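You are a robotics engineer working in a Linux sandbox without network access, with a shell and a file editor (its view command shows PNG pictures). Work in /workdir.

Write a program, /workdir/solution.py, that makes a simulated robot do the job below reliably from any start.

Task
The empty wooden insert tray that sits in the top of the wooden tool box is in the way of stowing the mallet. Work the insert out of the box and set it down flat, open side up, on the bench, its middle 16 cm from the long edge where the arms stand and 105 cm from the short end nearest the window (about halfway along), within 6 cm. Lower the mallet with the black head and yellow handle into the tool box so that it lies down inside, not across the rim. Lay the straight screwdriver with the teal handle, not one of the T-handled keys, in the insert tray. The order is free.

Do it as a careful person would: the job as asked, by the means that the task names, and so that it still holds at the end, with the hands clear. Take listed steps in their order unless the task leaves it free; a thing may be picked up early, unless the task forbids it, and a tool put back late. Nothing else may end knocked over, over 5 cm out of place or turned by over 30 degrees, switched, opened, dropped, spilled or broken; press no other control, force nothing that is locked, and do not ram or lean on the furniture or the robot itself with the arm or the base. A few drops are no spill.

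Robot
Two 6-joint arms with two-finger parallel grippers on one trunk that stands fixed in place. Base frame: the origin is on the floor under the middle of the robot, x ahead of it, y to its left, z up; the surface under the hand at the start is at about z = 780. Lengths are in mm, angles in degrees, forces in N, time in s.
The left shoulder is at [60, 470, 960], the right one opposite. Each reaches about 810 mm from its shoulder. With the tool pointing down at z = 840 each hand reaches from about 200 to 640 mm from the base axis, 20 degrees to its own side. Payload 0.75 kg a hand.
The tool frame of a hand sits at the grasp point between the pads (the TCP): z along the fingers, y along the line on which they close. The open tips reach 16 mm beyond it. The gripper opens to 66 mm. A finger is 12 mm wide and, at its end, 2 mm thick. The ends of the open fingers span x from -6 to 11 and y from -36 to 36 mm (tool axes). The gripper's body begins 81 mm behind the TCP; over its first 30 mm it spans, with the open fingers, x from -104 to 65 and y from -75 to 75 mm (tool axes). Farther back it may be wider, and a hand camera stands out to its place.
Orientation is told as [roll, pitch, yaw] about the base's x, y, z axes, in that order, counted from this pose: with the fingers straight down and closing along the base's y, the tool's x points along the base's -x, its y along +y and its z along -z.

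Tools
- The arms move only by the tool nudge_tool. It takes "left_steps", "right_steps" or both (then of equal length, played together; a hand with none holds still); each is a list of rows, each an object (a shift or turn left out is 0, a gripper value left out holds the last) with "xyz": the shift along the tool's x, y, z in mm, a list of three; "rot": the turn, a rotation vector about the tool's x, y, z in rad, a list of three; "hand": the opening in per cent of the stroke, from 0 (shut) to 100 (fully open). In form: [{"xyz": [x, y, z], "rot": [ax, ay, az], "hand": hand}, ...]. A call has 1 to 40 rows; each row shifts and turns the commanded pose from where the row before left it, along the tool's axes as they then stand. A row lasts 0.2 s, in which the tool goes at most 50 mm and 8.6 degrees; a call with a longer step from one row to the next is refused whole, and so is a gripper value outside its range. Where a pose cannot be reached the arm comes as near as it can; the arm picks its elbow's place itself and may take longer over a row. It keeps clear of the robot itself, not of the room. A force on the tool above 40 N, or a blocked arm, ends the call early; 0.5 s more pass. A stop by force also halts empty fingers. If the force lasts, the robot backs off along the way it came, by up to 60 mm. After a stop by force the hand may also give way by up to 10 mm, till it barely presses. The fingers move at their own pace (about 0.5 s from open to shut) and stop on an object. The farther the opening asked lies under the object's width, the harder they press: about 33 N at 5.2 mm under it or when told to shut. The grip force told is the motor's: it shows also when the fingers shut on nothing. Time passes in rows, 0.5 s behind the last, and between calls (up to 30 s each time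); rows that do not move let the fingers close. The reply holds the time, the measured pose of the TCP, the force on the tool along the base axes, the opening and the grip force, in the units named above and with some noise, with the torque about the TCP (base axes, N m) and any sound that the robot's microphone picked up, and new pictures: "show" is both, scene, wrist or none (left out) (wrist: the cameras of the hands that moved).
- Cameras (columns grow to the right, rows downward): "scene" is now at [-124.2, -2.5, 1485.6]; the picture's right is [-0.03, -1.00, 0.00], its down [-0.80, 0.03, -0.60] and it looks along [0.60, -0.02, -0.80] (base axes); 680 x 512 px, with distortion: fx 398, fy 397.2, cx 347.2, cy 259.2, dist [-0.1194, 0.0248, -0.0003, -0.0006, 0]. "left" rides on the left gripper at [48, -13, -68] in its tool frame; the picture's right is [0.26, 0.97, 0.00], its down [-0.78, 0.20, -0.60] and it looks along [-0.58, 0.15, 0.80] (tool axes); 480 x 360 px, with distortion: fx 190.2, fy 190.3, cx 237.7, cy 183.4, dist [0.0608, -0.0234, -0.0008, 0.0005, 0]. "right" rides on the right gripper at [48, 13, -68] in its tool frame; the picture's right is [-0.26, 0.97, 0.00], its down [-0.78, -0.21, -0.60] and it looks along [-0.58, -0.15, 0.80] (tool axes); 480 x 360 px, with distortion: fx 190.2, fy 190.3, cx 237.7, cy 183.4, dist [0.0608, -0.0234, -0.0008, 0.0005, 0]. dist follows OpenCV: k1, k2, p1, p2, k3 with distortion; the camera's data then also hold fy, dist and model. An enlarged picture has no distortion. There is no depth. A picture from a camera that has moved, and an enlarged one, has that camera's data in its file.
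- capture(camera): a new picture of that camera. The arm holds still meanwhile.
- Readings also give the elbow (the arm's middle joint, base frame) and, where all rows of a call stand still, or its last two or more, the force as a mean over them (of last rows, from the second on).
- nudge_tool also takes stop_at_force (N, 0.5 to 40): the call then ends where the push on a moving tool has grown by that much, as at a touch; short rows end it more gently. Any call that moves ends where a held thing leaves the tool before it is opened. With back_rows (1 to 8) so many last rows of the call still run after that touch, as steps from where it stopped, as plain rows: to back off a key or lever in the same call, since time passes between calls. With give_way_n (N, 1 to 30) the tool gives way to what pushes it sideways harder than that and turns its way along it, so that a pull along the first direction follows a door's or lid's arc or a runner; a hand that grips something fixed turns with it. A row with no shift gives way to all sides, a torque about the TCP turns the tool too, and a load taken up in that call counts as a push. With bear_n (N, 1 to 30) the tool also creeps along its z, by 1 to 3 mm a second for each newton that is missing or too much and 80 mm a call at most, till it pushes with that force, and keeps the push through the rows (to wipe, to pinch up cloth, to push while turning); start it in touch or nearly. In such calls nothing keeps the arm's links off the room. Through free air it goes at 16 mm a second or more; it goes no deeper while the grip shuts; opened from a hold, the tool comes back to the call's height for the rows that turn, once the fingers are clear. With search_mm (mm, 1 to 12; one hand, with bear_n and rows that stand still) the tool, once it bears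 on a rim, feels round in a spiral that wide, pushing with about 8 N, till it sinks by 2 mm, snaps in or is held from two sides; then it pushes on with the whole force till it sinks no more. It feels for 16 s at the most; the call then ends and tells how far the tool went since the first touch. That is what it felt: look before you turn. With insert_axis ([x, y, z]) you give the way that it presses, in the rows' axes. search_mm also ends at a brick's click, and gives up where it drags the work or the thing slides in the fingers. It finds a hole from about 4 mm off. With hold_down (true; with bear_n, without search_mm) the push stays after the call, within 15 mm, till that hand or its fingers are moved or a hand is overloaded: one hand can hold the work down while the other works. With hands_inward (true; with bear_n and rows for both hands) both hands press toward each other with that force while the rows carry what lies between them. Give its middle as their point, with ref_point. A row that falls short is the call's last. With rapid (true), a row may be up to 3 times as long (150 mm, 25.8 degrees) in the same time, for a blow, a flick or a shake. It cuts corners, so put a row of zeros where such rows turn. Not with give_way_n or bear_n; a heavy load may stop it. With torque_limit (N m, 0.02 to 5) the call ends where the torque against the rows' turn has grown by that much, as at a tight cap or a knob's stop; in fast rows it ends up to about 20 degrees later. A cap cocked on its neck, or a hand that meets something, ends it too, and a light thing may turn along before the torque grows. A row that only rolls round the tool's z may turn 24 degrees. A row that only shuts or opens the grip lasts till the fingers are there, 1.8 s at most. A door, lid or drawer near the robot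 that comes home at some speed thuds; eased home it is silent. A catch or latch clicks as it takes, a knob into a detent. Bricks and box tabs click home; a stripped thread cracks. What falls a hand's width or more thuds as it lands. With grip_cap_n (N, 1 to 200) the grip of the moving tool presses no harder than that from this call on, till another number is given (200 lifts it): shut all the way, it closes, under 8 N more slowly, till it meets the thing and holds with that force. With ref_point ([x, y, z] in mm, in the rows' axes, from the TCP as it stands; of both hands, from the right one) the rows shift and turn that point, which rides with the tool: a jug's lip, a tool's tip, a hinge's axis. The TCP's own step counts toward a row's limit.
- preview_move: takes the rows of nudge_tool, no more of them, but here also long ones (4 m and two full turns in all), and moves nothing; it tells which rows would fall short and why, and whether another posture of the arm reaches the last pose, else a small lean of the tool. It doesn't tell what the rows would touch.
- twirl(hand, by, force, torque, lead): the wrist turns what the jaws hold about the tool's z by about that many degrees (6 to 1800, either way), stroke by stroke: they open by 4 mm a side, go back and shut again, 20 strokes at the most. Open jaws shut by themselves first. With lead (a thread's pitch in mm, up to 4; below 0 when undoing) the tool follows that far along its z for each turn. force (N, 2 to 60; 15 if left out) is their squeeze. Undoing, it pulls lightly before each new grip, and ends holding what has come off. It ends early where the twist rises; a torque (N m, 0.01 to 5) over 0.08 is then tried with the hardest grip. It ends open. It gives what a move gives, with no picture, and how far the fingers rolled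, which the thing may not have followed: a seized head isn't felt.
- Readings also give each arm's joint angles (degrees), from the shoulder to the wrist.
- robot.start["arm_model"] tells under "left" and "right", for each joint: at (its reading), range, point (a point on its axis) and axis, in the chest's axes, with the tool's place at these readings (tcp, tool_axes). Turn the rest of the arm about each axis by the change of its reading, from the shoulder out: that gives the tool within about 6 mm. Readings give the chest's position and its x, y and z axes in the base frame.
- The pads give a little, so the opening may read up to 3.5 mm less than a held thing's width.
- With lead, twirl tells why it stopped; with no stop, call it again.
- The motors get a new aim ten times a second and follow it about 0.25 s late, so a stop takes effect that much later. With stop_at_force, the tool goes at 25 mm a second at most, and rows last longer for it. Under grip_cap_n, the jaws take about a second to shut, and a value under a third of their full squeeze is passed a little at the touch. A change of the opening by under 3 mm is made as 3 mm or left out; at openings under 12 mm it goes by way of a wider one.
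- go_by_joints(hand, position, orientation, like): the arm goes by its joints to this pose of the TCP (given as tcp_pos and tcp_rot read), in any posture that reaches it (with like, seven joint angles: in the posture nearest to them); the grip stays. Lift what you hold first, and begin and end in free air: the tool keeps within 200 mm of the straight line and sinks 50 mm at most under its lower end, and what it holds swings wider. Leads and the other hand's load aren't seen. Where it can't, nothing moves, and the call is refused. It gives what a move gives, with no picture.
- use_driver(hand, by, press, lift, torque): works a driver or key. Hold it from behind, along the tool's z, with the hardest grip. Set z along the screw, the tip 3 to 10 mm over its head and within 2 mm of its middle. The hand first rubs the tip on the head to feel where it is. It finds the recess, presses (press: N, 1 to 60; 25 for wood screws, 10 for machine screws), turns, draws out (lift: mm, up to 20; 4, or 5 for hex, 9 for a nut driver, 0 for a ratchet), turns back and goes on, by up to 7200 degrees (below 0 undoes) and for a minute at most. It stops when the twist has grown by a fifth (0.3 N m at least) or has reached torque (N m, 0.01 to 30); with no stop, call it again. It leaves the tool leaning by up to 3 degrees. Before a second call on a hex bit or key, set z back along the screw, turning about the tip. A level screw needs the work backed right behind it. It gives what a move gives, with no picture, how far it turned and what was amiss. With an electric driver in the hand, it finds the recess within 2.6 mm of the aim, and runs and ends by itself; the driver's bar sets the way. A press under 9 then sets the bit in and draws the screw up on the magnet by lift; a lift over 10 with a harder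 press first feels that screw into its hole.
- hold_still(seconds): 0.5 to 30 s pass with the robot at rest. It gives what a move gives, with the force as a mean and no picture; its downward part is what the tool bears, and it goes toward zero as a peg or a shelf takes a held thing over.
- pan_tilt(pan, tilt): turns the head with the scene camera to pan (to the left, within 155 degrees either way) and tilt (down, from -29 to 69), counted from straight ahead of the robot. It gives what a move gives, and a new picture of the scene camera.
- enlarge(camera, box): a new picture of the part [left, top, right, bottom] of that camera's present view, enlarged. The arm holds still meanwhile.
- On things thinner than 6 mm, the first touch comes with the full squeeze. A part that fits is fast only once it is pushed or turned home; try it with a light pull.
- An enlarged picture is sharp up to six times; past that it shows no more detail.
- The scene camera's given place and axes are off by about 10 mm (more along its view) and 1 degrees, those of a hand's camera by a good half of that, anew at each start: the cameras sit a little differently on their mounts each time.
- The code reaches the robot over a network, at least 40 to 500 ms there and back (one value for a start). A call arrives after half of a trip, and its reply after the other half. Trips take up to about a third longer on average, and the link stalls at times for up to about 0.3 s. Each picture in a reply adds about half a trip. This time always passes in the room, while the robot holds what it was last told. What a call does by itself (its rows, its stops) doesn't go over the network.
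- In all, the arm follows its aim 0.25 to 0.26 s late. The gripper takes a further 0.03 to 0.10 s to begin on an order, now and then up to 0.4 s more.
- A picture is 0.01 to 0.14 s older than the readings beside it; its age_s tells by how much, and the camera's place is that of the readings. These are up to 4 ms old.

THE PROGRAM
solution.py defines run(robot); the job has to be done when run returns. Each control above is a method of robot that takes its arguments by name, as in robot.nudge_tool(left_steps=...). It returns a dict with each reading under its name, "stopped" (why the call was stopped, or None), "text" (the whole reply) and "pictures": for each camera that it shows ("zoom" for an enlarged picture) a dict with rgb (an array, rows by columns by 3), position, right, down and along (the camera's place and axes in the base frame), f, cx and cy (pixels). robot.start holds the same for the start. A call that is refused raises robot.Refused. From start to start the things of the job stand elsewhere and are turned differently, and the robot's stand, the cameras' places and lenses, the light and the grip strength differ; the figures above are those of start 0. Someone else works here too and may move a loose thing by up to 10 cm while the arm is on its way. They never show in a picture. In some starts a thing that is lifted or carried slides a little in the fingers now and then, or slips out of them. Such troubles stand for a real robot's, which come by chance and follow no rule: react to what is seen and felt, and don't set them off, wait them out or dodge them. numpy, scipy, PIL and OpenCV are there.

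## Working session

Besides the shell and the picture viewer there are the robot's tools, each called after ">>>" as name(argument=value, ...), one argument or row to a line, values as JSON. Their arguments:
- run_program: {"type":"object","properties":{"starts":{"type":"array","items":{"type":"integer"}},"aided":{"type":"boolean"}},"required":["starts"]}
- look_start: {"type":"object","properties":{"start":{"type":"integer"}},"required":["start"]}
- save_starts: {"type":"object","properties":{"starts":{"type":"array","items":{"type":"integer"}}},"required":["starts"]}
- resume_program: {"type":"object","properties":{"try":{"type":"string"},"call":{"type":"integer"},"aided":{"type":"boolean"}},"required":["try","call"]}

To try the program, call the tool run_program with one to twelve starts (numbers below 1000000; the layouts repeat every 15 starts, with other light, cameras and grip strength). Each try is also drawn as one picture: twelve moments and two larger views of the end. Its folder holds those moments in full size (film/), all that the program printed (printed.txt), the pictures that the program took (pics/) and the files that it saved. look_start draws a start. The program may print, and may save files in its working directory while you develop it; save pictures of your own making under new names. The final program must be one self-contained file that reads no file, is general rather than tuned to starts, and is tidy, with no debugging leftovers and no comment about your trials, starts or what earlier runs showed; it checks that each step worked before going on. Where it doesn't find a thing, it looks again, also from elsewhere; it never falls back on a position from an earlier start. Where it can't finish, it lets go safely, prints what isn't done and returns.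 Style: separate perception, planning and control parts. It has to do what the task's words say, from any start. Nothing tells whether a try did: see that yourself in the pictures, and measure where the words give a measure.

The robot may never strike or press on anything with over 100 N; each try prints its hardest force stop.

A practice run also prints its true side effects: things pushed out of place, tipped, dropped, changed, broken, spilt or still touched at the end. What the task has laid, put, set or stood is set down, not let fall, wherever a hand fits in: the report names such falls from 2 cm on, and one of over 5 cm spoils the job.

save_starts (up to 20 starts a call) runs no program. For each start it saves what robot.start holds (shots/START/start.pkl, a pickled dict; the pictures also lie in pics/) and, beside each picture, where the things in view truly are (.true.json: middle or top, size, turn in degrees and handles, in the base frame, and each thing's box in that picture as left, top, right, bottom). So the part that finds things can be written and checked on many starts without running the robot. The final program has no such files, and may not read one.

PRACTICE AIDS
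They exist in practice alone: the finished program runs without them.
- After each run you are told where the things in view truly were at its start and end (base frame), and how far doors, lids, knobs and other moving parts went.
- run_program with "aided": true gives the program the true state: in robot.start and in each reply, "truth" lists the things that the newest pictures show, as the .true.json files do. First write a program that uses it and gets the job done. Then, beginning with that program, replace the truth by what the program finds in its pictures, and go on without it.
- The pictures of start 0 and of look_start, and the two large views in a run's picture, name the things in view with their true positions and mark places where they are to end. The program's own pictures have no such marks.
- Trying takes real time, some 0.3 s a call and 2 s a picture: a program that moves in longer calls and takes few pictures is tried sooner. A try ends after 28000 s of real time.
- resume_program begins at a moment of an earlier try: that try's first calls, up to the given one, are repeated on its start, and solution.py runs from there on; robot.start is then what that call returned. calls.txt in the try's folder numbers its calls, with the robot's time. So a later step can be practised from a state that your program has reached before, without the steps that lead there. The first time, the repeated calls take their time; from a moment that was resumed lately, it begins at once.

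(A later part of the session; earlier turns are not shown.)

```bash
cd /workdir; cat src/00_head.py src/20_things.py src/36_observer.py src/70_control.py
```

```text
"""Clears the insert tray out of the tool box, stows the mallet in the box and lays the screwdriver in the tray.

The file goes from models of the things and the robot over perception, planning and control to the job itself.
Lengths are in mm and angles in degrees; poses are in the base frame unless told otherwise.
"""

import contextlib
import copy
import itertools
from collections.abc import Callable
from dataclasses import dataclass, replace
from functools import cached_property

import cv2
import numpy as np
from scipy.sparse.csgraph import dijkstra
from scipy.spatial.transform import Rotation


# ----------------------------------------------------------------------------
# What the things look like (mm, each in its own frame)
# ----------------------------------------------------------------------------

# Bench: origin at the corner of its top from which the task measures, x across it, y along it.
BENCH_Z = 780.0
BENCH_SIZE, BENCH_SLAB = (1200.0, 2100.0), 42.0
BENCH_BLOCKS = [Block((0, 0, -BENCH_SLAB), (*BENCH_SIZE, 0))]
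BENCH_BLOCK = Block((-2000, -2000, BENCH_Z - 100), (2000, 2000, BENCH_Z))  # all of its level, in the base frame
BENCH_SIDES = [((x, 0, z), (x, BENCH_SIZE[1], z)) for x, z in ((0, 0), (0, -BENCH_SLAB), (BENCH_SIZE[0], 0))]
BENCH_ENDS = [((0, y, 0), (BENCH_SIZE[0], y, 0)) for y in (0, BENCH_SIZE[1])]
GOAL_FROM_EDGE, GOAL_FROM_END, GOAL_TOLERANCE = 160.0, 1050.0, 60.0

BOX_HALF, BOX_HEIGHT, BOX_WALL, BOX_FLOOR = (125.0, 200.0), 178.0, 11.0, 10.0
BOX_INNER = (BOX_HALF[0] - BOX_WALL, BOX_HALF[1] - BOX_WALL)
LEDGE_TOP, LEDGE_SIZE = 148.0, 10.0
BOX_BLOCKS = open_case(*BOX_HALF, BOX_HEIGHT, BOX_WALL, BOX_FLOOR) + [
    Block((s * BOX_INNER[0], -BOX_INNER[1], LEDGE_TOP - LEDGE_SIZE), (s * (BOX_INNER[0] - LEDGE_SIZE), BOX_INNER[1], LEDGE_TOP))
    for s in (-1, 1)]
BOX_INSIDE_EDGES = outline(*BOX_INNER, BOX_FLOOR) + [
    ((s * x, -BOX_INNER[1], z), (s * x, BOX_INNER[1], z)) for s in (-1, 1)
    for x, z in ((BOX_INNER[0], LEDGE_TOP), (BOX_INNER[0] - LEDGE_SIZE, LEDGE_TOP - LEDGE_SIZE))]
BOX_EDGES = (outline(*BOX_HALF, BOX_HEIGHT) + outline(*BOX_INNER, BOX_HEIGHT) + outline(*BOX_HALF, 0.0)
             + uprights(*BOX_HALF, 0.0, BOX_HEIGHT) + BOX_INSIDE_EDGES)

TRAY_HALF, TRAY_HEIGHT, TRAY_WALL = (112.0, 98.0), 28.0, 6.0
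TRAY_INNER = (TRAY_HALF[0] - TRAY_WALL, TRAY_HALF[1] - TRAY_WALL)
TRAY_BLOCKS = open_case(*TRAY_HALF, TRAY_HEIGHT, TRAY_WALL, TRAY_WALL)
TRAY_CORNERS = np.reshape(uprights(*TRAY_HALF, 0.0, TRAY_HEIGHT), (-1, 3))
TRAY_EDGES = (outline(*TRAY_HALF, TRAY_HEIGHT) + outline(*TRAY_INNER, TRAY_HEIGHT)
              + outline(*TRAY_INNER, TRAY_WALL) + outline(*TRAY_HALF, 0.0) + uprights(*TRAY_HALF, 0.0, TRAY_HEIGHT))

# Mallet: origin in the middle of the head, x along the handle. Handle parts are (from, to, radius).
HEAD_RADIUS, HEAD_HALF = 29.0, 50.0
SHAFT, GRIP, CAP = (29.0, 184.0, 11.5), (184.0, 265.0, 15.5), (265.0, 290.0, 13.5)
MALLET_DROOP, SHAFT_OVAL = 3.0, 0.88
HEAD_PROFILE = [(-HEAD_HALF, 24), (-47, 27), (-31, 28.1), (-15, 28.8), (0, HEAD_RADIUS)]
MALLET_PARTS = [Turned(HEAD_PROFILE + [(-x, r) for x, r in HEAD_PROFILE[-2::-1]], Pose(R=turn(UP, 90)))] + [
    Turned(profile, oval=SHAFT_OVAL) for profile in (
        [(28, SHAFT[2]), (169, SHAFT[2])], [(169, 12.3), (SHAFT[1], 12.3)], [(GRIP[0], GRIP[2]), (GRIP[1], GRIP[2])],
        [(CAP[0], CAP[2]), (CAP[1] - 6, CAP[2]), (CAP[1], 8.5)])]
MALLET_BLOCKS = [Block((-HEAD_RADIUS, -HEAD_HALF, -12), (HEAD_RADIUS, HEAD_HALF, 12), Pose(R=turn([0, 1, 0], a)))
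                 for a in (0, 45, 90, 135)] + [Block((a, -r, -r), (b, r, r)) for a, b, r in (SHAFT, GRIP, CAP)]
MALLET_BALLS = np.array([(0, y, 0, HEAD_RADIUS) for y in (HEAD_RADIUS - HEAD_HALF, 0, HEAD_HALF - HEAD_RADIUS)]
                        + [(x, 0, 0, r) for a, b, r in (SHAFT, GRIP, CAP) for x in np.arange(b - r, a, -14)])

# Screwdriver: origin in the middle of the handle, x toward the tip.
HANDLE, BLADE = (-36.0, 36.0, 9.0), (36.0, 120.0, 2.1)
DRIVER_PARTS = [Turned([(HANDLE[0], 6.5), (-32, 8.8), (32, 8.8), (HANDLE[1], 6.5)]), Turned([(x, BLADE[2]) for x in BLADE[:2]])]
DRIVER_BLOCKS = [Block((a, -r, -r), (b, r, r)) for a, b, r in (HANDLE, BLADE)]


def lying_mallet(x, y, yaw, floor=BENCH_Z, roll=0.0):
    """The mallet on a floor; rolled by 90 degrees its head stands on end."""
    upright = abs(np.sin(np.radians(roll)))
    return Pose((x, y, floor + HEAD_RADIUS + upright * (HEAD_HALF - HEAD_RADIUS)),
                turn(UP, yaw) @ turn([0, 1, 0], MALLET_DROOP * (1 + upright)) @ turn([1, 0, 0], roll))


def mallet_roll(mallet):
    return float(np.degrees(np.arctan2(*mallet.R[2, 1:])))


def aslant(mallet):
    """Whether the mallet lies other than flat, with its head on its side, on the bench or on the box's floor."""
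    return mallet.tilt > 15 or mallet.p[2] > BENCH_Z + HEAD_RADIUS + 40


def lying_driver(x, y, yaw, floor=BENCH_Z):
    return Pose.flat(x, y, floor + HANDLE[2], yaw)


SHAPES = {"box": BOX_BLOCKS, "tray": TRAY_BLOCKS, "mallet": MALLET_BLOCKS, "screwdriver": DRIVER_BLOCKS}
TOOL_ENDS = {"mallet": [(0, -HEAD_HALF, 0), (0, HEAD_HALF, 0), (-HEAD_RADIUS, 0, 0), (CAP[1], 0, 0)],
             "screwdriver": [(HANDLE[0], 0, 0), (BLADE[1], 0, 0)]}


class Scene:
    """Where the things are, as far as known, and where those left a hand that were not set down in their place."""

    def __init__(self):
        self.poses, self.fallen = {}, {}
        self.bench = None

    def contents(self, name):
        """The things that go along when that one is moved."""
        if name == "box":
            return [other for other, pose in self.poses.items() if other != name and self.holds(name, pose.p)]
        return ["screwdriver"] if name == "tray" and self.lies_in("screwdriver", name) else []

    def move(self, name, pose):
        for other in self.contents(name):
            self.poses[other] = pose @ self.poses[name].inverse() @ self.poses[other]
        self.poses[name] = pose

    def others(self, name):
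        """The poses of all but that thing and what would be carried in it."""
        carried = [name] + (self.contents(name) if name == "tray" else [])
        return {other: pose for other, pose in self.poses.items() if other not in carried}

    def blocks(self, left_out=None):
        return [block for name, pose in self.others(left_out).items() for block in placed(SHAPES[name], pose)]

    def holds(self, case, points, slack=0.0):
        """Whether all the points lie over the inside of the box or the tray."""
        inner = np.array(BOX_INNER if case == "box" else TRAY_INNER)
        return case in self.poses and bool((np.abs(self.poses[case].local(points)[..., :2]) < inner + slack).all())

    def floor_under(self, point):
        """The height of the topmost floor at a place."""
        if self.holds("tray", point):
            return self.poses["tray"].p[2] + TRAY_WALL
        return BENCH_Z + BOX_FLOOR * self.holds("box", point)

    def lies_in(self, name, case):
        """Whether a tool lies wholly inside the box or the tray, below its rim."""
        if name not in self.poses or case not in self.poses:
            return False
        ends = self.poses[name].apply(TOOL_ENDS[name])
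        heights = self.poses[case].local(ends)[:, 2]
        rim, slack = (BOX_HEIGHT - HEAD_RADIUS, 35.0) if case == "box" else (TRAY_HEIGHT, 4.0)
        return self.holds(case, ends, slack) and 0 < heights.min() and heights.max() < rim

    @property
    def tray_at_box(self):
        return "tray" in self.poses and self.holds("box", self.poses["tray"].p, BOX_WALL)

    @property
    def tray_seated(self):
        return self.tray_at_box and self.poses["tray"].tilt < 3 and abs(self.poses["tray"].p[2] - BENCH_Z - LEDGE_TOP) < 10

    @property
    def tray_sunk(self):
        return self.tray_at_box and self.poses["tray"].apply(TRAY_CORNERS)[:, 2].min() < BENCH_Z + LEDGE_TOP - 1.5 * LEDGE_SIZE

    @property
    def tray_placed(self):
        distance = self.poses["tray"].gap(Pose(self.tray_goal))[0] if "tray" in self.poses else np.inf
        return distance < 0.7 * GOAL_TOLERANCE and self.poses["tray"].tilt < 3

    @property
    def tray_goal(self):
        return self.bench.apply((GOAL_FROM_EDGE, GOAL_FROM_END, 0.0))


# ----------------------------------------------------------------------------
# Perception: keeping the scene and the cameras' errors up to date
# ----------------------------------------------------------------------------

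HEAD_ERROR = (10, 10, 20, 1, 1, 1)
MOUNT_ERROR = (4, 4, 4, 0.5, 0.5, 0.5)
HAND_ERROR, HAND_DRIFT = (8, 8, 8, 3, 3, 3), (3, 3, 3, 1.5, 1.5, 1.5)
LYING_DRIFT = (6, 6, 0, 0, 0, 2)
FAINT_PAINT, CLEAR_MALLET, SURE_MALLET, CLEAR_DRIVER = 0.22, 0.48, 0.65, 0.59
TELLING_SCALE = 0.55  # pixels per mm


class Observer:
    """Turns the robot's replies into views, and views into the poses of the things."""

    def __init__(self, models, scene):
        self.models, self.scene = models, scene
        self.head_error = Pose()

    def view(self, reply, camera):
        screens = list(STAND_BLOCKS)
        for side, model in self.models.items():
            screens += model.fingers(reply) + (model.links(reply) if side != camera else [])
        picture = reply["pictures"][camera]
        if camera == "scene":
            return View(picture, told_pose(picture) @ self.head_error, screens)
        return View(picture, self.models[camera].tool(reply) @ self.models[camera].camera, screens)

    def enlarged(self, view, picture):
        """The view of an enlarged part of a view of the head's camera."""
        told = view.pose @ self.head_error.inverse()
        return View(picture, view.pose @ told.inverse() @ told_pose(picture), placed(view.screens, view.pose))

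    def landmarks(self, view, held=()):
        """The edges of the box and the tray that show in a view."""
        blocks = self.scene.blocks() + list(held)
        return np.concatenate([visible_pieces(view, self.scene.poses[name].apply(pieces), Pose(), blocks)
                               for name, pieces in (("box", BOX.pieces), ("tray", TRAY.pieces)) if name in self.scene.poses])

    def calibrate_mount(self, side, replies):
        """Finds where a hand's camera sits by its pictures of the fingers."""
        model = self.models[side]
        outlines = [edge_pieces(finger_edges(side, model.opening(reply)), 8) for reply in replies]
        measures = [(self.view(reply, side), lambda x, p=pieces: model.camera.led(Pose.small(x)).local(p))
                    for reply, pieces in zip(replies, outlines)]
        x, score, _ = fit_edges(measures, MOUNT_ERROR, 300)
        if score > GOOD_FIT:
            model.camera = model.camera.led(Pose.small(x))

    def calibrate_hand(self, side, reply, sigma=HAND_DRIFT, held=()):
        """Finds where a hand truly is by what its camera sees of the box and the tray; tells whether it could."""
        model, view = self.models[side], self.view(reply, side)
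        tool, pieces = model.tool(reply), self.landmarks(view, held)
        if len(pieces) < 12:
            return False
        x, score, _ = fit_edges([(view, lambda x: (tool @ Pose.small(x) @ model.camera).local(pieces))], sigma, 400)
        if score > GOOD_FIT:
            model.correct(reply, tool @ Pose.small(x))
        return score > GOOD_FIT

    def calibrate_head(self, reply, box_sigma):
        """Fits the error of the head's camera along with the box's pose; returns how well the edges fit."""
        view, box = self.view(reply, "scene"), self.scene.poses["box"]
        pieces = box.local(self.landmarks(view))
        if len(pieces) < 30:
            return 0.0

        def moved(x):
            return box @ Pose.flat(x[6], x[7], 0, x[8])

        x, score, _ = fit_edges([(view, lambda x: (view.pose @ Pose.small(x)).local(moved(x).apply(pieces)))],
                                (*HEAD_ERROR, *box_sigma), 400)
        self.head_error = self.head_error @ Pose.small(x)
        self.scene.move("box", moved(x))
        return score

    def calibrate(self, reply, start):
        """Finds the box in a reply's head picture, and by it the errors of that camera and of the hands."""
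        fits = []
        for guess in box_guesses([self.view(reply, "scene")]):
            self.head_error, self.scene.poses = Pose(), {"box": guess}
            fits.append((self.calibrate_head(reply, (15, 15, 2)), self.head_error, self.scene.poses))
        score, self.head_error, self.scene.poses = max(fits, key=lambda found: found[0])
        if score < 0.45:
            self.head_error, self.scene.poses = Pose(), {}
            return False
        self.locate_tray([self.view(reply, "scene")])
        self.calibrate_head(reply, (5, 5, 0.5))
        offsets = [self.models[side].tool(start).p - read_pose(start, side).p
                   for side in SIDES if self.calibrate_hand(side, start, HAND_ERROR)]
        if offsets:
            shift = np.sum(offsets, axis=0) / (len(offsets) + 0.2) * [1, 1, 0]
            self.scene.move("box", self.scene.poses["box"].shifted(-shift))
            self.calibrate_head(reply, (0.1, 0.1, 0.5))
            for model in self.models.values():
                model.offset = np.zeros(3)
                self.calibrate_hand(model.side, start, HAND_DRIFT)
        return True

    def locate(self, name, views, held=()):
        """Brings a thing's pose up to date; tells whether it was seen. Held blocks may hide parts of it."""
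        method = {"box": self.locate_box, "tray": self.locate_tray, "mallet": self.locate_mallet,
                  "screwdriver": self.locate_screwdriver}[name]
        return method(views, list(held))

    def locate_box(self, views, held=()):
        def fit(guess, sigma):
            self.scene.move("box", guess)
            return fit_shape(views, BOX, self.scene.blocks("box") + list(held), guess, sigma)

        known = self.scene.poses["box"]
        box = best_fit([fit(known, LYING_DRIFT)], 0.62) or best_fit(
            [fit(guess, (12, 12, 0, 0, 0, 2)) for guess in [known] + box_guesses(views)], 0.5)
        self.scene.move("box", box or known)
        return box is not None

    def locate_tray(self, views, held=()):
        box, others = self.scene.poses["box"], self.scene.blocks("tray") + list(held)
        known = self.scene.poses.get("tray")

        def fit(guesses, sigma=LYING_DRIFT, least=GOOD_FIT):
            return best_fit([fit_shape(views, TRAY, others, guess, sigma) for guess in guesses if guess], least)

        def level_poses():
            yield fit([known]) if known and known.tilt < 0.5 and not self.scene.tray_at_box else None
            yield fit([find_seated_tray(views, box)], (1, 3, 0, 0, 0, 0.4), 0.45)
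            yield fit([guess for guess in tray_guesses(views, others) if not self.scene.holds("box", guess.p, 90)])

        if "tray" in self.scene.fallen:
            tray = find_fallen_tray(views, box, others, self.scene.fallen["tray"], list(filter(None, level_poses())), known)
        else:
            tray = next(filter(None, level_poses()), None)
        if tray:
            self.scene.poses["tray"] = tray
        return tray is not None

    def sights(self, name, views, held=()):
        blocks = [block.grown(1.5) for block in self.scene.blocks(name) + list(held)]
        return [(view, view.sight(blocks)) for view in views]

    def candidates(self, name, sights):
        """Different poses that a tool may have by its paint, each on the floor under it, the likeliest first."""
        finder, found = FINDERS[name], []
        rough = [self.scene.poses[name]] if name in self.scene.poses else []
        for floor in [BENCH_Z] + ([self.scene.poses["tray"].p[2] + TRAY_WALL] if self.scene.tray_seated else []):
            rough += [pose for pose, _ in finder.search(sights, floor)]
        fits = [finder.refit(sights, pose, self.scene.floor_under((pose @ finder.middle).p), 4.0) for pose in rough]
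        for pose, score in sorted(fits, key=lambda fit: -fit[1]):
            if score > FAINT_PAINT and all(sum(pose.gap(other)) > 25 for other in found):
                found.append(pose)
        return found

    def suspects(self, name, view):
        """The middles of the handles of what might be a tool in a view."""
        sights = self.sights(name, [view])
        poses = self.candidates(name, sights)
        if name == "mallet" and name in self.scene.fallen:
            poses = fallen_mallet_guesses(*sights[0], self.scene.blocks(name) + GROUND)[:1] + poses
        return [(pose @ FINDERS[name].middle).p for pose in poses]

    def fit_mallet(self, views, held, sigma, pivot=None):
        """The mallet's pose, or None if it doesn't show. A flat one is free by sigma about the pivot, or else its middle."""
        sights, others = self.sights("mallet", views, held), self.scene.blocks("mallet") + list(held)

        def confirm(guess):
            return MALLET_FINDER.confirm(sights, others, guess, sigma, Pose(pivot or (guess @ MALLET_FINDER.middle).p))

        guesses = ([self.scene.poses["mallet"]] if "mallet" in self.scene.poses else []) + self.candidates("mallet", sights)[:3]
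        if "mallet" in self.scene.fallen:
            mallet = find_fallen_mallet(sights, others, guesses)
            if mallet is None or aslant(mallet):
                return mallet
            guesses = [lying_mallet(*mallet.p[:2], mallet.yaw, self.scene.floor_under(mallet.p))]
        rough = best_fit([confirm(guess) for guess in guesses], 0.3)
        least = SURE_MALLET if self.scene.lies_in("mallet", "box") else CLEAR_MALLET
        return rough and best_fit([confirm(rough @ Pose((along, 0, 0))) for along in (0, -12, 12)], least)

    def locate_mallet(self, views, held=()):
        mallet = self.fit_mallet(views, held, LYING_DRIFT)
        if mallet:
            self.scene.poses["mallet"] = mallet
        return mallet is not None

    def locate_by_hand(self, name, side, reply):
        """Finds a tool with a hand's camera alone. What keeps the mallet from lying flat on the bench is that hand's error."""
        view, tool = self.view(reply, side), self.models[side].tool(reply)
        if name != "mallet":
            return self.locate(name, [view])
        mallet = self.fit_mallet([view], (), HAND_ERROR, tuple(tool.p))
        if mallet and not self.scene.holds("box", mallet.p, BOX_WALL) and not (name in self.scene.fallen and aslant(mallet)):
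            level = lying_mallet(0, 0, mallet.yaw)
            motion = Pose(tool.p, level.R @ mallet.R.T) @ Pose(-tool.p)
            motion = motion.shifted(UP * (level.p[2] - motion.apply(mallet.p)[2]))
            distance, angle = tool.gap(motion @ tool)
            if distance > 25 or angle > 12:
                return False
            self.models[side].correct(reply, motion @ tool)
            mallet = motion @ mallet
        if mallet:
            self.scene.poses["mallet"] = mallet
        return mallet is not None

    def locate_screwdriver(self, views, held=()):
        """Tells the screwdriver from the keys by its handle's outline, seen from near, and by the blade in line with it."""
        sights, others = self.sights("screwdriver", views, held), self.scene.blocks("screwdriver") + list(held)
        known = self.scene.poses.get("screwdriver")
        driver = best_fit([weigh_screwdriver(sights, others, handle, known) for handle in self.candidates("screwdriver", sights)
                           if max(view.scale(handle.p) for view in views) > TELLING_SCALE], CLEAR_DRIVER)
        if driver:
            self.scene.poses["screwdriver"] = driver
        return driver is not None

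    def held_tray(self, views, tool, held):
        """Where the held tray is in the tool frame, starting from where it is thought to be."""
        fit = fit_shape(views, TRAY, self.scene.blocks("tray"), tool @ held, (6, 4, 6, 3, 4, 1.5), starts=300)
        return tool.inverse() @ (best_fit([fit], 0.45) or tool @ held)

    def held_tool(self, name, views, tool, held):
        """Where a held tool is in the tool frame, and the hand's true pose, by views from the head and from that hand.

        A tool can slide between the pads and swing about the line on which they close. The hand's camera
        tells how it may lie; the head's camera decides between these, and shows the hand's error.
        """
        finder, others, before = FINDERS[name], self.scene.blocks(name), tool @ held
        pinch = Pose(before.apply(held.inverse().p * [1, 0, 0]), tool.R)
        sights, shaft = self.sights(name, views[:1]), Pose(tool.p, before.R)

        def surprise(start, end):
            distance, angle = pinch.gap(end @ start.inverse() @ pinch)
            return 0.006 * distance + 0.004 * angle

        fits = [fit_shape(views[1:], finder.shape, others, before, (2, 1, 2, 2, 1.5, 1.5), pinch)]
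        for swing, slide in itertools.product(range(-30, 31, 10), (0, -12, 12)):
            guess = pinch @ Pose(R=turn([0, 1, 0], swing)) @ pinch.inverse() @ before @ Pose((slide, 0, 0))
            fits.append(fit_shape(views[1:], finder.shape, others, guess, (5, 0.7, 3, 2, 3, 1), pinch, 100))
        fits = [(pose, score - surprise(before, pose)) for pose, score in fits if score] + [(before, 0.45)]
        options = []
        for pose, score in fits[:1] + sorted(fits, key=lambda fit: -fit[1]):
            if len(options) < 4 and all(sum(pose.gap(option[1])) > 8 for option in options):
                seen, clarity = finder.confirm(sights, others, pose, (5, 5, 5, 0, 2, 3), shaft)
                clarity = clarity - surprise(pose, seen)
                options.append((score + max(clarity, 0.3) + 0.1 * (not options), pose, seen if clarity > 0.5 else pose))
        _, pose, seen = max(options, key=lambda option: option[0])
        return tool.inverse() @ pose, seen @ pose.inverse() @ tool
# ----------------------------------------------------------------------------
# Control
# ----------------------------------------------------------------------------

class Setback(Exception):
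    """A step did not work out."""


class Link:
    """The robot, with the last reply that held readings."""

    def __init__(self, robot):
        self.robot, self.reply = robot, robot.start

    def call(self, control, **arguments):
        try:
            reply = getattr(self.robot, control)(**arguments)
        except self.robot.Refused as refusal:
            raise Setback(f"{control} was refused: {refusal}") from refusal
        if "left_tcp_pos" in reply:
            self.reply = reply
        return reply


SHOULDER_PLAY, ELBOW_PLAY = 0.0018, 0.55  # degrees that friction holds back: per mm of reach, and in all
REVERSAL = 0.2


def against_friction(model, track, drive):
    """Aims that draw the tool along a track of read poses: shoulder and elbow lead by what their friction holds back.

    The drive tells, from -1 to 1, which way these two joints were last driven; the one at the end is returned too.
    """
    angles = model.joints(track.p, track.R)[0][:, 1:3]
    aims = []
    for pose, change in zip(track.poses(), np.diff(angles, axis=0, prepend=angles[:1])):
        drive = np.clip(drive + change / REVERSAL, -1, 1)
        reach = np.linalg.norm((pose.p - model.shoulder)[:2])
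        aims.append(model.swung(pose, drive[0] * SHOULDER_PLAY * reach, drive[1] * ELBOW_PLAY))
    return aims, drive


class Arm:
    """Moves one arm to true tool poses. Its soft joints trail the aim, so the aim keeps the lead that it has."""

    MAX_ROWS = 40
    BRISK, CAREFUL, FEELING = (36.0, 8.0), (20.0, 6.0), (5.0, 1.5)
    TOUCH, BEARING, PROBE, MOST_LEAD, MOST_LAG = 12.0, 4.0, 8.0, 80.0, 25.0

    def __init__(self, link, model):
        self.link, self.model, self.side = link, model, model.side
        self.aim, self.drive = self.read, np.zeros(2)

    @property
    def read(self):
        return read_pose(self.link.reply, self.side)

    @property
    def tool(self):
        return self.model.tool(self.link.reply)

    @property
    def opening(self):
        return self.model.opening(self.link.reply)

    def nudge(self, rows, **options):
        """Plays some rows. After a stop the robot aims at where the tool is."""
        reply = self.link.call("nudge_tool", **{self.side + "_steps": rows}, **options)
        if reply["stopped"]:
            self.aim, self.drive = self.read, np.zeros(2)
        return reply

    def pause(self, show):
        """Holds still for a moment; returns the readings and the pictures asked for."""
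        return self.nudge([{}], show=show)

    def set_jaws(self, opening):
        """A stop by force halts the fingers on their way, so the order is then given again."""
        for _ in range(3):
            if not self.nudge([{"hand": float(np.clip(100 * opening / STROKE, 0, 100))}, {}])["stopped"]:
                return

    def follow(self, aims, **options):
        """Leads the aim through poses a row apart; returns why the robot stopped on the way, or None."""
        for first in range(0, len(aims), self.MAX_ROWS):
            part = aims[first:first + self.MAX_ROWS]
            steps = [(a.inverse() @ b).six() for a, b in zip([self.aim] + part, part)]
            rows = [{"xyz": step[:3].tolist(), "rot": np.radians(step[3:]).tolist()} for step in steps]
            stopped = self.nudge(rows, **options)["stopped"]
            if stopped:
                return stopped
            self.aim = part[-1]
        return None

    def steer(self, poses, pace, **options):
        """Moves the tool through the poses; returns why the robot stopped on the way, or None."""
        start = self.read
        track = Track([start] + [Pose(*self.model.as_read(pose.p, pose.R)) for pose in poses], *pace)
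        aims, self.drive = against_friction(self.model, track, self.drive)
        lead = Pose(self.aim.p - aims[0].p, self.aim.R @ aims[0].R.T) if self.aim.gap(start)[0] < self.MOST_LEAD else Pose()
        aims = Track([self.aim] + [aim.led(lead) for aim in aims[1:]], 1.25 * pace[0], 1.05 * pace[1]).poses()
        stopped = self.follow(aims[1:], **options)
        if self.aim.gap(self.read)[1] > self.MOST_LAG:
            return self.follow(aims[-2::-1]) or "the wrist could not follow, so it went back"
        return stopped

    def move(self, poses, pace=CAREFUL, within=None):
        """Moves through free air and, if asked, corrects till the tool is within so many mm of the last pose."""
        for _ in range(4):
            stopped = self.steer(poses, pace)
            if stopped:
                raise Setback(f"the {self.side} arm stopped: {stopped}")
            distance, angle = self.tool.gap(poses[-1])
            if distance < (within or 40.0) and angle < (within or 40.0) / 2:
                return
            poses = poses[-1:]
        if distance > 20:
            raise Setback(f"the {self.side} arm did not get where it should")

    def feel(self, target, beyond=0.0):
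        """Goes straight to a pose, and on by beyond, till something bears; returns how far it stayed short.

        Friction in the joints can feel like a touch, so only what also stops short, unguarded steps counts.
        The push of these steps is taken back afterwards.
        """
        way, stalls, eased = unit(target.p - self.tool.p), 0, self.aim

        def short():
            return (target.p - self.tool.p) @ way

        for _ in range(10):
            before = short()
            if before < 3.0 or stalls == 2:
                break
            self.steer([self.tool.toward(target, min(1.0, self.PROBE / before))], self.FEELING)
            stalls = stalls + 1 if before - short() < 2.0 else 0
            if not stalls:
                self.steer([target.shifted(beyond * way)], self.FEELING, stop_at_force=self.TOUCH)
                eased = self.aim
        shortfall = short()
        if stalls:
            self.follow(Track([self.aim, eased], *self.CAREFUL).poses()[1:])
        return shortfall

    def touch_down(self):
        """Creeps straight down till the tool bears lightly on what is just below it."""
        before = self.read
        if not self.nudge([{}] * 6, bear_n=self.BEARING, insert_axis=(self.aim.R.T @ -UP).tolist())["stopped"]:
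            self.aim = self.aim.shifted(self.read.p - before.p)
```

```bash
cd /workdir; sed -n 318,420p src/80_job.py; echo ------; sed -n 1,150p src/60_grasps.py
```

```text
        if not choice:
            return False
        arm = choice[0]
        pick = self.approach(arm, errand, choice[1])
        if length() == 0:
            return False
        self.grasp(arm, name, pick)
        self.slides[name] += 1
        start = arm.tool
        if name != "tray":
            arm.steer([start.shifted(EASED_LIFT * UP)], Arm.FEELING)
        arm.feel(errand.motions(self.scene)[-1] @ start.shifted(2 * UP))
        self.scene.move(name, self.scene.poses[name].shifted((arm.tool.p - start.p) * [1, 1, 0]))
        self.release(arm, name, backed(arm.tool, pick.distance))
        return True

    # Deciding

    def undone(self):
        """What is still to do, by the thing that it concerns and in the order in which to do it."""
        scene = self.scene
        checks = (("tray", scene.tray_placed, "the insert tray is not in its place on the bench"),
                  ("mallet", scene.lies_in("mallet", "box"), "the mallet does not lie in the tool box"),
                  ("screwdriver", scene.lies_in("screwdriver", "tray"), "the screwdriver does not lie in the tray"))
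        return {name: f"the {name} fell into its place and has not been set down there" if done else fault
                for name, done, fault in checks if not done or name in scene.fallen}

    def move_tray(self):
        """In the box the tray is first slid to make room for the fingers. A laden one is drawn rather than lifted."""
        scene = self.scene
        if scene.tray_at_box:
            if self.slide(SLIDE_TRAY):
                return True
        elif scene.contents("tray") and "tray" not in scene.fallen and self.slide(DRAW_TRAY_BACK):
            return True
        return self.transfer(PLACE_TRAY)

    def move_mallet(self):
        """Where no grip serves well for both lifting and stowing, the mallet is first drawn nearer; sooner after a setback."""
        if "tray" not in self.scene.poses or self.scene.tray_at_box:
            return False
        head = self.scene.poses["mallet"].p
        on_bench = not self.scene.holds("box", head) and head[2] < BENCH_Z + 2 * HEAD_HALF
        if on_bench and np.linalg.norm(mallet_slide(self.scene)) > 25:
            if self.transfer(STOW_MALLET, FAIR_PRICE / (1 + self.setbacks["mallet"])) or self.slide(DRAW_MALLET):
                return True
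        return self.transfer(STOW_MALLET)

    def move_screwdriver(self):
        """Where the screwdriver cannot be taken, the tray is drawn away from it, or it is drawn to a better spot."""
        if "tray" not in self.scene.poses or self.scene.poses["tray"].tilt > 5:
            return False
        if self.transfer(LAY_DRIVER):
            return True
        if self.scene.tray_at_box or self.scene.holds("tray", self.scene.poses["screwdriver"].p):
            return False
        if crowding(self.scene.poses["screwdriver"], placed(TRAY_BLOCKS, self.scene.poses["tray"])) > 15:
            if self.slide(DRAW_TRAY_ASIDE):
                self.take_stock()
                return "screwdriver" not in self.scene.poses or self.move_screwdriver()
        return self.slide(DRAW_DRIVER)

    def attend_to(self, name):
        """Tries the next step for a thing; tells whether there was one to try."""
        if name not in self.scene.poses or self.setbacks[name] >= MAX_SETBACKS:
            return False
        try:
            return {"tray": self.move_tray, "mallet": self.move_mallet, "screwdriver": self.move_screwdriver}[name]()
        except Setback as setback:
            print(f"Trying again: {setback}.")
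            self.setbacks[name] += 1
            return True

    def work(self):
        """Does the job step by step, looking anew after each; returns what is left undone."""
        doubted, doubts = (), 0
        for _ in range(MAX_ROUNDS):
            try:
                if self.scene.bench is None:
                    self.survey()
                self.take_stock(doubted)
                left = tuple(self.undone())
                doubted = () if any(self.attend_to(name) for name in left) else left
                doubts += bool(doubted)
                if not left or doubts > MAX_DOUBTS:
                    break
            except Setback as setback:
                print(f"Trying again: {setback}.")
        with contextlib.suppress(Setback):
            self.park()
        if self.scene.bench is None:
            return ["the bench or the tool box was not found, so nothing was moved"]
        return list(self.undone().values())


def run(robot):
    left = Job(robot).work()
    print("Not done: " + "; ".join(left) + "." if left else "Done.")

------
# ----------------------------------------------------------------------------
# Planning: how to take each thing and where to put it
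# ----------------------------------------------------------------------------

LEAST_EASE = 0.2
FINGER_ROOM, HAND_ROOM = 62.0, 91.0
THREADING_SLOPE = 34.0
CARRY_GAPS = {"tray": 22.0, "mallet": 32.0, "screwdriver": 15.0}
WORK_WIDTH = 1120.0  # the stretch of the bench before the robot over which the hands move
BALANCE = 50.0  # along the mallet's handle
LANE, HANDY_AHEAD = 250.0, 80.0  # the mallet lies handy in a lane along the box's end, a little beyond the box's middle
SIDE_LEANS = (0, -20, 20)
FAR_LEANS = [lean for lean in itertools.product(range(-48, 49, 8), repeat=2) if np.hypot(*lean) < 58]


@dataclass
class Pick:
    """A grip: the jaws come in opened so far from that distance and shut at tool.

    The thing then has the pose held in the tool frame. A thin part does not show in the jaws' opening,
    and the fingertips may feel for the floor only where that is firm.
    """
    tool: Pose
    held: Pose
    opening: float
    distance: float
    cost: float
    thin: bool = False
    firm: bool = True

    @property
    def ready(self):
        return backed(self.tool, self.distance)


@dataclass
class Place:
    """Poses of the thing: above its place, and at rest."""
    above: Pose
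    rest: Pose
    cost: float


def pinching(point, yaw, pitch, roll, opening, floor):
    """A leaning tool with its lowest fingertip on the floor and the middle of its pads on either side of the point."""
    tool = leaning_tool(point, yaw, pitch, roll)
    tool = tool.shifted(UP * (floor - tool.apply(fingertips(opening))[:, 2].min()))
    pinch = tool.apply((PAD_MIDDLE, 0, 0))
    pinch += tool.R[:, 2] * (pinch[2] - point[2]) / -tool.R[2, 2]
    return tool.shifted((point - pinch) * [1, 1, 0])


def tray_pinches(scene, offsets):
    """Pinches on a wall, so far from its middle, with the tool leaning along that wall."""
    tray = scene.poses["tray"]
    firm = scene.tray_seated or (tray.tilt < 3 and not scene.tray_at_box)
    floor, distance, most_lean = (TRAY_WALL, 55.0, 35) if firm else (TRAY_WALL - 1, 80.0, 50)
    for side, offset, flip, pitch in itertools.product(range(4), offsets, (0, 180), range(-most_lean, most_lean + 1, 5)):
        middle = direction(90 * side) * (TRAY_HALF[side % 2] - TRAY_WALL / 2) + direction(90 * side + 90) * offset
        tool = pinching(middle + (TRAY_WALL + TRAY_HEIGHT) / 2 * UP, 90 * side + 90 + flip, pitch, 0, 0, floor)
        faces_away = tray.R @ tool.R[:, 0] @ (1, 0, 0) > 0.5
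        cost = 0.004 * abs(pitch) + 0.002 * abs(offset) + 0.03 * (side % 2 == 0) + 0.05 * faces_away
        twist = abs(tray.R @ direction(90 * side + 90) @ UP)  # of the tray's weight across the narrow pads
        yield Pick(tray @ tool, tool.inverse(), 40.0, distance, cost + 0.6 * twist ** 2, firm=firm)


def tray_picks(scene):
    return tray_pinches(scene, (0, -12, 12, -24, 24) if scene.tray_sunk else (0,))


def tray_pulls(scene):
    return tray_pinches(scene, (0, -25, 25, -45, 45, -60, 60))


def goal_end(scene):
    """1 or -1, for the end of the box that faces the tray's goal."""
    return np.sign(scene.poses["box"].local(scene.tray_goal)[1])


def threading(tray, end):
    """Poses, in the box's frame, by which a tray that has sunk past a ledge comes up between the two, toward an end.

    It is steepened about its low side, which frees the high side, and then drawn up clear of the ledge over the low side.
    """
    low, slope = np.copysign(1, tray.R[0, 2]), max(tray.tilt, THREADING_SLOPE)
    steep, spin = turn([0, 1, 0], low * slope), turn(UP, 180 * round(tray.yaw / 180))
    under_ledge, clear = LEDGE_TOP - LEDGE_SIZE - 8, low * (BOX_INNER[0] - LEDGE_SIZE - 16)
    brims = [(low * (BOX_INNER[0] - 7), tray.p[1], min(tray.apply(TRAY_CORNERS)[:, 2].min() + TRAY_HEIGHT, under_ledge)),
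             (clear, tray.p[1], under_ledge), (clear, end * max(60, end * tray.p[1]), BOX_HEIGHT + 50)]
    return [Pose(brim - steep @ (low * TRAY_HALF[0], 0, TRAY_HEIGHT), steep @ spin) for brim in brims]


def tray_lift(scene):
    """The motions that lift the tray clear; over the box it ends in line with the ledges, and level unless it had sunk."""
    box, tray = scene.poses["box"], scene.poses["tray"]
    if not scene.tray_at_box:
        return [Pose(25 * UP + 20 * tray.R[:, 2])]
    local = box.inverse() @ tray
    level = Pose.flat(0, local.p[1], BOX_HEIGHT + 28, 180 * round(local.yaw / 180))
    return [box @ pose @ tray.inverse() for pose in (threading(local, goal_end(scene)) if scene.tray_sunk else [level])]


def tray_slide(scene):
    """How far the tray must slide along the box to leave room at the end that faces its goal: for the hand if it has sunk."""
    box, end = scene.poses["box"], goal_end(scene)
    room = BOX_INNER[1] - TRAY_HALF[1] - end * box.local(scene.poses["tray"].p)[1]
    wanted = HAND_ROOM if scene.tray_sunk else FINGER_ROOM * scene.tray_seated
    return -end * max(wanted - room, 0.0) * box.R[:, 1]


def best_shift(scene, name, cost):
    """Of the shifts over the bench that bring a thing up against nothing, the one with the lowest cost."""
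    points, walls = scene.poses[name].apply(skin(SHAPES[name], 12)), scene.blocks(name) + STAND_BLOCKS
    shifts = [direction(way) * length for way in range(0, 360, 15) for length in (25, 40, 55, 75, 100)]
    for shift in sorted(shifts + [np.zeros(3)], key=cost):
        gaps = Room.nearest(walls, points + np.linspace(0, 1, 11)[:, None, None] * shift)
        if gaps.min() > min(gaps[0] - 2, 12):
            return shift


def crowding(handle, blocks):
    """How much room the blocks take from fingers that are to grip the screwdriver's handle at that pose."""
    return max(0.0, FINGER_ROOM - 12 - Room.nearest(blocks, handle.apply(skin(DRIVER_BLOCKS[:1], 12))[None])[0])


def tray_aside(scene):
    """The shift that takes the tray away from the screwdriver, and little from its goal."""
    tray, driver = scene.poses["tray"], scene.poses["screwdriver"]
    return best_shift(scene, "tray", lambda shift: crowding(driver, placed(TRAY_BLOCKS, tray.shifted(shift)))
                      + 0.3 * np.linalg.norm(tray.p + shift - scene.tray_goal) + 0.1 * np.linalg.norm(shift))


def tray_back(scene):
    """The shift that brings the tray nearest to its goal."""
    return best_shift(scene, "tray", lambda shift: np.linalg.norm(scene.poses["tray"].p + shift - scene.tray_goal))


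def tray_places(scene):
    """Near the goal, and leaving the fingers room beside a screwdriver that lies close."""
    goal, yaw = scene.tray_goal, scene.bench.yaw
    offsets = [(x, y) for x in (-24, -12, 0, 12, 24) for y in (-24, -12, 0, 12, 24) if np.hypot(x, y) < 36]
    for (x, y), quarter in itertools.product(offsets, range(4)):
        rest = Pose(goal + scene.bench.R @ (x, y, 0), turn(UP, yaw + 90 * quarter))
        cost = (np.hypot(x, y) / 60) ** 2 + 0.1 * abs(wrap(rest.yaw - scene.poses["tray"].yaw)) / 90
        if "screwdriver" in scene.poses and not scene.lies_in("screwdriver", "tray"):
            cost += 0.01 * max(0.0, 60 - TRAY_BLOCKS[0].placed(rest).distance(scene.poses["screwdriver"].p))
        yield Place(rest.shifted(60 * UP), rest, cost)


def mallet_pinches(scene, alongs, skews, leans, opening):
```

```bash
cd /workdir; cat runs/052_start4006/dbg.txt | cut -c1-220 | head -120; ls runs/052_start4006 runs/052_start4006/pics; cat dev/build_resume.sh; cat dev/resume.py
```

```text
[2] move1 l [ 299.9 520. 1150.1] x180 t0>-180 off [2.8 1.2 0.9] 0.4 lead [-0.3 -0.7 -0. ] F [-10. -2. -13.] w 27.0
[7] move1 r [ 299.9 -520. 1150.1] x180 t0>-180 off [ 1.3 -0.4 1.3] 0.9 lead [ 1.3 -0.1 -0.4] F [-10. 2. -12.] w 26.7
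[12] hand l [-10.6 -1.9 -0.5] [0.8 1.3 1.9]
[12] hand r [-17.1 -1.3 3.4] [-0.2 1. 1. ]
[12] hand l [-1.1 -2.9 2.4] [3.4 3.6 1.9]
[12] hand r [-5.2 -3.3 1.1] [-0.8 2.1 0.9]
[12] calibrate True [ -4.7 -2.6 -10.8 0.3 0.9 -0.3]
[13] bench [246.6, -711.3, 780.0] [0.0, 0.0, 1.2] goal [384.4 341.8 780. ] (5s)
[14] locate box True [384.7 -7.3 780. ] 1.0 ERR [-5.3 11.7 0. ] 1.0 truetilt 0
[14] locate tray True [384. 66.7 928. ] 1.3 ERR [-6. 16.7 74. ] -1.7 truetilt 35 (7s)
[15] locate mallet True [ 607.8 -344.3 808.4] 41.1 ERRmid [-5. 16.4 -0.7] 1.1 truetilt 0
[16] locate screwdriver False
[17] locate screwdriver False
[18] locate screwdriver False
[18] viewpoint l 117
[18] viewpoint r 43
[20] move1 l [523.5 345.8 980. ] x105 t0>-180 off [-3.7 2.1 -5.1] 1.3 lead [ 3. -4.2 -1.9] F [-20. 4. -4.] w 66.0
[21] hand l [-0.8 -2.4 4.2] [1.1 3.2 0.1]
[21] locate screwdriver True [581.8 236.6 789. ] 92.2 ERR [-6.9 -9.9 0. ] 1.2 truetilt 0
[21] pick r tray_pull 0.12 [384.8 -28.4 953.2] x-179 t30>-179
[22] move1 l [ 299.9 520. 1150.1] x180 t0>-180 off [ 2.6 -2.2 3.1] 1.2 lead [-3.5 -1.3 3.8] F [ 2. 1. -9.] w 66.0
[25] move1 r [ 357.4 -29. 1000.9] x-179 t30>-179 off [-0.2 1.7 -5.8] 0.7 lead [-1.6 -1.8 25.4] F [ 6. 10. -2.] w 65.7
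[26] hand r [-1.2 0. 3.8] [-0.5 -0.1 2.1]
[26] locate tray False [384. 66.9 928. ] 1.4 ERR [-6. 16.9 74. ] -1.6 truetilt 35 (8s)
Trying again: the tray does not show where it was.
[27] move1 r [ 299.9 -520. 1150.1] x180 t0>-180 off [-0.6 1.1 15.2] 2.0 lead [ 2.2 -2.9 1.4] F [-10. 3. -11.] w 65.7
[28] locate tray True [384.1 67. 928. ] 1.2 ERR [-5.9 17. 74. ] -1.8 truetilt 35 (7s)
[29] locate mallet True [ 607.1 -344.1 809. ] 41.2 ERRmid [-5.8 16.7 -0. ] 1.2 truetilt 0
[29] pick l tray_pull 1.07 [334.2 -29.1 949.6] x1 t35>-179 (2s)
[29] pick r tray_pull 0.22 [340.6 -29. 953.2] x-179 t25>-179
[32] move1 r [ 317.4 -29.5 1003.1] x-179 t25>-179 off [0.8 2.5 2.9] 0.5 lead [-0.4 1. 19.1] F [-0. -2. -6.] w 65.7
[33] hand r [-3. 4. 5.5] [-0.6 -0.2 1.6]
[33] locate tray True [391.5 61.6 863.2] 5.2 ERR [ 1.5 11.6 9.2] 2.2 truetilt 35 (8s)
[33] pick r tray_pull 0.73 [439.8 -29.9 916.5] x-175 t31>-172
[35] move1 r [399.3 -35.4 985.2] x-175 t31>-172 off [1. 3. 1.2] 0.6 lead [ 4.5 0.4 19.4] F [-5. -6. -5.] w 65.7
[36] hand r [-1. 6.2 7.5] [ 1. -0.8 2. ]
[36] locate tray True [388.2 62. 865.1] 4.6 ERR [-1.8 12. 11.1] 1.6 truetilt 35 (8s)
[41] move1 r [416.8 -31.9 949.9] x-175 t31>-174 off [3.2 1.7 3.3] 0.6 lead [-1.3 3.6 27. ] F [-1. -0. -7.] w 39.6
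[44] STOP row 6 (right hand): changed l
[47] STOP row 2 (right hand): changed l
[47] feel -0.6 r [435.1 -29.9 919. ] x-175 t31>-174 off [ 0.3 0.3 -0.5] 0.3 lead [0. 0. 0.] F [ 0. 0. -1.] w 39.6
[48] jaws 0 -> 5.6 F [1. 2. 1.] grip 33.1 dz 7.5
[53] feel 2.1 r [436.3 -98.4 920.5] x-175 t31>-174 off [-0.5 2.3 3.5] 0.7 lead [ 0. -5.3 1.7] F [13. 19. -1.] w 6.1
[55] move1 r [ 394.8 -101.4 992.5] x-175 t31>-173 off [ 2.7 -4.2 6.8] 0.3 lead [-0.9 1.4 14.3] F [ 2. 1. -9.] w 26.9
[56] move1 r [ 299.9 -520. 1150.1] x180 t0>-180 off [-1.9 0.9 4.1] 2.4 lead [4.2 0.6 3.7] F [ -8. 3. -11.] w 26.9
[57] locate tray True [388. 2.3 860.3] 2.9 ERR [-6. 11.3 5.3] 1.9 truetilt 36 (7s)
[58] locate mallet True [ 607.9 -344.4 808.4] 41.2 ERRmid [-5.1 16.4 -0.7] 1.2 truetilt 0
[58] pick l tray_pick 0.77 [454.9 17.6 949.3] x76 t46>148
[61] move1 l [ 406.3 48.5 1004.8] x76 t46>148 off [ 0.9 -1.8 -2.2] 0.6 lead [ 0.7 -5. 24.9] F [ 0. -0. -9.] w 66.0
[62] hand l [ 0.2 -0.4 3.1] [0.7 3.9 1.4]
[62] locate tray True [391.8 1.5 864.2] 2.1 ERR [-2.2 10.5 9.2] 1.1 truetilt 36 (8s)
[62] pick l tray_pick 1.32 [404.6 98.1 893.7] x-179 t8>160 (2s)
[63] move1 l [394.7 101.8 973. ] x-179 t8>160 off [-1.9 -3. 5.3] 0.7 lead [ 3.3 -2.4 0.4] F [-14. 15. -5.] w 66.0
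[64] hand l [-6.6 4.3 2.6] [2. 5.2 0.1]
[64] locate tray True [386.6 1.2 859.6] 2.8 ERR [-7.4 10.2 4.6] 1.8 truetilt 36 (8s)
[67] move1 l [388.8 98.8 926.2] x-178 t11>170 off [ 1.2 -1.2 0.7] 0.4 lead [ 3.2 -5.3 0.9] F [-10. 16. -3.] w 40.0
[69] STOP row 6 (left hand): changed li
[72] feel 11.1 l [395.7 97.6 890.9] x-178 t11>170 off [-2.5 0.4 11.2] 0.4 lead [0.3 0.3 0. ] F [-1. -1. 1.] w 40.0
[73] move1 l [380.3 100.3 969.4] x-178 t11>170 off [ 1.7 -2.7 4.2] 0.6 lead [ 1.2 -0.3 15.9] F [ -0. 1. -10.] w 40.0
Trying again: the fingers missed the tray.
[74] move2 l [ 299.9 520. 1150.1] x180 t0>-180 off [0.6 3.3 3.1] 1.8 lead [ 1.7 -1.7 2.6] F [-10. -3. -13.] w 40.0
[75] locate tray True [388.5 2. 859.9] 2.5 ERR [-5.5 11. 4.9] 1.5 truetilt 36 (7s)
[76] locate mallet True [ 608.6 -344.6 807.7] 41.2 ERRmid [-4.3 16.2 -1.3] 1.2 truetilt 0
[76] pick l tray_pick 0.82 [455.5 29.3 948.1] x78 t45>150 (2s)
[78] move1 l [ 406.2 57.4 1004.5] x78 t45>150 off [-2.9 -2. -2.2] 2.0 lead [ 3.2 -4.1 -3.4] F [-8. 13. -0.] w 66.0
[79] hand l [-7. 6.2 1.7] [1.6 3.5 1.9]
[79] locate tray True [394.3 3.2 862. ] 3.9 ERR [ 0.3 12.2 7. ] 2.9 truetilt 36 (8s)
[82] move1 l [446.4 40.2 973.5] x83 t39>155 off [ 0.3 -0.7 -1.6] 0.1 lead [ 4.7 -0.3 -2.1] F [-11. 18. -3.] w 40.0
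[84] feel -0.4 l [467. 30.6 945.6] x83 t39>155 off [-0. -0.1 -0.5] 0.3 lead [ 3.9 -1.8 -1.9] F [-13. 16. -0.] w 40.0
[85] jaws 0 -> 5.7 F [-6. 9. 4.] grip 33.2 dz 1.7
[89] move1 l [459.5 27.5 947. ] x79 t40>149 off [8.2 6.7 4.4] 0.9 lead [-38.4 -25.9 -14.4] F [28. -4. 10.] w 6.2
[91] move1 l [ 478.5 27.8 1035.1] x79 t40>149 off [-2.3 -1.9 -2.2] 0.8 lead [ 2.1 0.5 17.4] F [-6. 6. -9.] w 5.7
[92] move1 l [ 477.8 77.6 1133.1] x79 t40>149 off [ 3. -3.4 -12.2] 1.2 lead [-2.7 5.7 28.5] F [ 0. 0. -13.] w 5.6
[93] held tray [ -7. 2.6 -16.7 1.5 -0.9 -0.8] tilt 35.7 ERR [ 0.3 12.8 5.2] -5.3 truetilt 39
[93] route tray [[481, 74, 1123], [481, 74, 1158], [478, 219, 1158], [476, 363, 1158], [476, 363, 1123], [476, 363, 1123], [488, 366, 1123], [500, 368, 1123], [500, 368, 878]]
[95] move8 l [500.2 367.8 878.3] x92 t21>90 off [-3.3 3.6 7.8] 1.5 lead [-2.7 0.9 -5.3] F [4. 1. 4.] w 5.7
[96] held tray [-6.1 4.9 5.5 10. -4.2 -2.3] tilt 9.5 ERR [-16.3 7.9 15.6] 0.8 truetilt 14
[96] route tray [[497, 371, 886], [497, 371, 886], [502, 372, 886], [507, 373, 886], [507, 373, 860]]
[97] move4 l [507.2 372.5 859.6] x97 t32>85 off [-1. -2.6 -1.8] 0.6 lead [-1.9 3.4 -3. ] F [ 3. -1. 3.] w 5.7
[98] held tray [ -1.5 5.1 -10.5 5.2 2.1 -1.1] tilt 5.4 ERR [-16.6 11.5 5. ] 0.7 truetilt 6
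[100] move1 l [507.1 372.6 872.3] x97 t37>90 off [-0.4 -0.6 -0.8] 0.4 lead [ 0.8 3.6 18.3] F [ 11. -1. -10.] w 5.7
[102] STOP row 13 (left hand): changed l
[102] feel 2.8 l [507.1 372.6 812.3] x97 t37>90 off [ 0.9 -0.3 2.8] 0.6 lead [0. 0. 0.] F [-4. -1. -1.] w 5.6
[104] move1 l [507.1 372.6 872.3] x97 t37>90 off [ 0.5 0.8 -5.1] 0.6 lead [ 4. -0.9 14.4] F [-2. -0. -9.] w 26.7
[105] hand l [-12.8 7.9 -0.2] [ 3.7 1.6 -1.8]
[105] locate tray True [385.9 342.5 780. ] 0.1 ERR [-14.1 11.5 0. ] 1.1 truetilt 0
[106] move2 l [ 299.9 520. 1150.1] x180 t0>-180 off [-1.8 -0.8 2.1] 1.1 lead [ 1.5 -0.1 6.8] F [-1. -1. -9.] w 26.7
[107] locate tray True [386.4 343.5 780. ] -0.2 ERR [-13.6 12.5 0. ] 0.8 truetilt 0
[108] locate mallet True [ 608.6 -344.6 807.7] 41.2 ERRmid [-4.4 16.3 -1.3] 1.2 truetilt 0
Not done: practice ended early.
runs/052_start4006:
calls.txt
dbg.txt
film
film.png
log.pkl
pics
printed.txt
solution.py

runs/052_start4006/pics:
075_scene.json
075_scene.png
079_left.json
079_left.png
081_left.json
081_left.png
085_right.json
085_right.png
087_right.json
087_right.png
089_scene.json
089_scene.png
090_scene.json
090_scene.png
091_scene.json
091_scene.png
092_zoom.json
092_zoom.png
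094_zoom.json
094_zoom.png
095_zoom.json
095_zoom.png
096_zoom.json
096_zoom.png
100_left.json
100_left.png
100_scene.json
100_scene.png
106_right.json
106_right.png
106_scene.json
106_scene.png
109_scene.json
109_scene.png
110_zoom.json
110_zoom.png
115_right.json
115_right.png
115_scene.json
115_scene.png
119_right.json
119_right.png
119_scene.json
119_scene.png
143_scene.json
143_scene.png
144_zoom.json
144_zoom.png
149_left.json
149_left.png
149_scene.json
149_scene.png
151_left.json
151_left.png
151_scene.json
151_scene.png
163_scene.json
163_scene.png
164_zoom.json
164_zoom.png
168_left.json
168_left.png
168_scene.json
168_scene.png
183_left.json
183_left.png
183_scene.json
183_scene.png
186_left.json
186_left.png
186_scene.json
186_scene.png
188_left.json
188_left.png
188_scene.json
188_scene.png
195_left.json
195_left.png
195_scene.json
195_scene.png
197_scene.json
197_scene.png
198_zoom.json
198_zoom.png
cd /workdir; (cat src/*.py dev/debug.py; echo "RESUME_LOG, RESUME_FELL = '/workdir/runs/$1/log.pkl', (0, ${2:-330}, ${3:-150})"; cat dev/resume.py) > solution.py; python -c "import solution"


# ---- development only: goes on from a moment at which the tray has fallen
class _Enough(Exception): pass
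_init = Job.__init__
def _resume_init(self, robot):
    class R:
        Refused = robot.Refused
        start = pickle.load(open(RESUME_LOG, 'rb'))['start']
        def __getattr__(s, n): return getattr(robot, n)
    _init(self, R())
    self.link.call('nudge_tool', left_steps=[{}])
    for arm in self.arms.values(): arm.aim = arm.read
Job.__init__ = _resume_init
_survey = Job.survey
def _resume_survey(self):
    _survey(self)
    self.scene.fallen['tray'] = self.scene.poses['box'] @ Pose(RESUME_FELL)
    self.scene.poses.pop('tray', None)
Job.survey = _resume_survey
_stock = Job.take_stock
def _resume_stock(self, doubted=()):
    _stock(self, doubted)
    if 'tray' not in self.undone() or len(_LOG) > 170: raise _Enough()
Job.take_stock = _resume_stock
_work = Job.work
def _resume_work(self):
    try: return _work(self)
    except _Enough: return ['practice ended early']
Job.work = _resume_work
```

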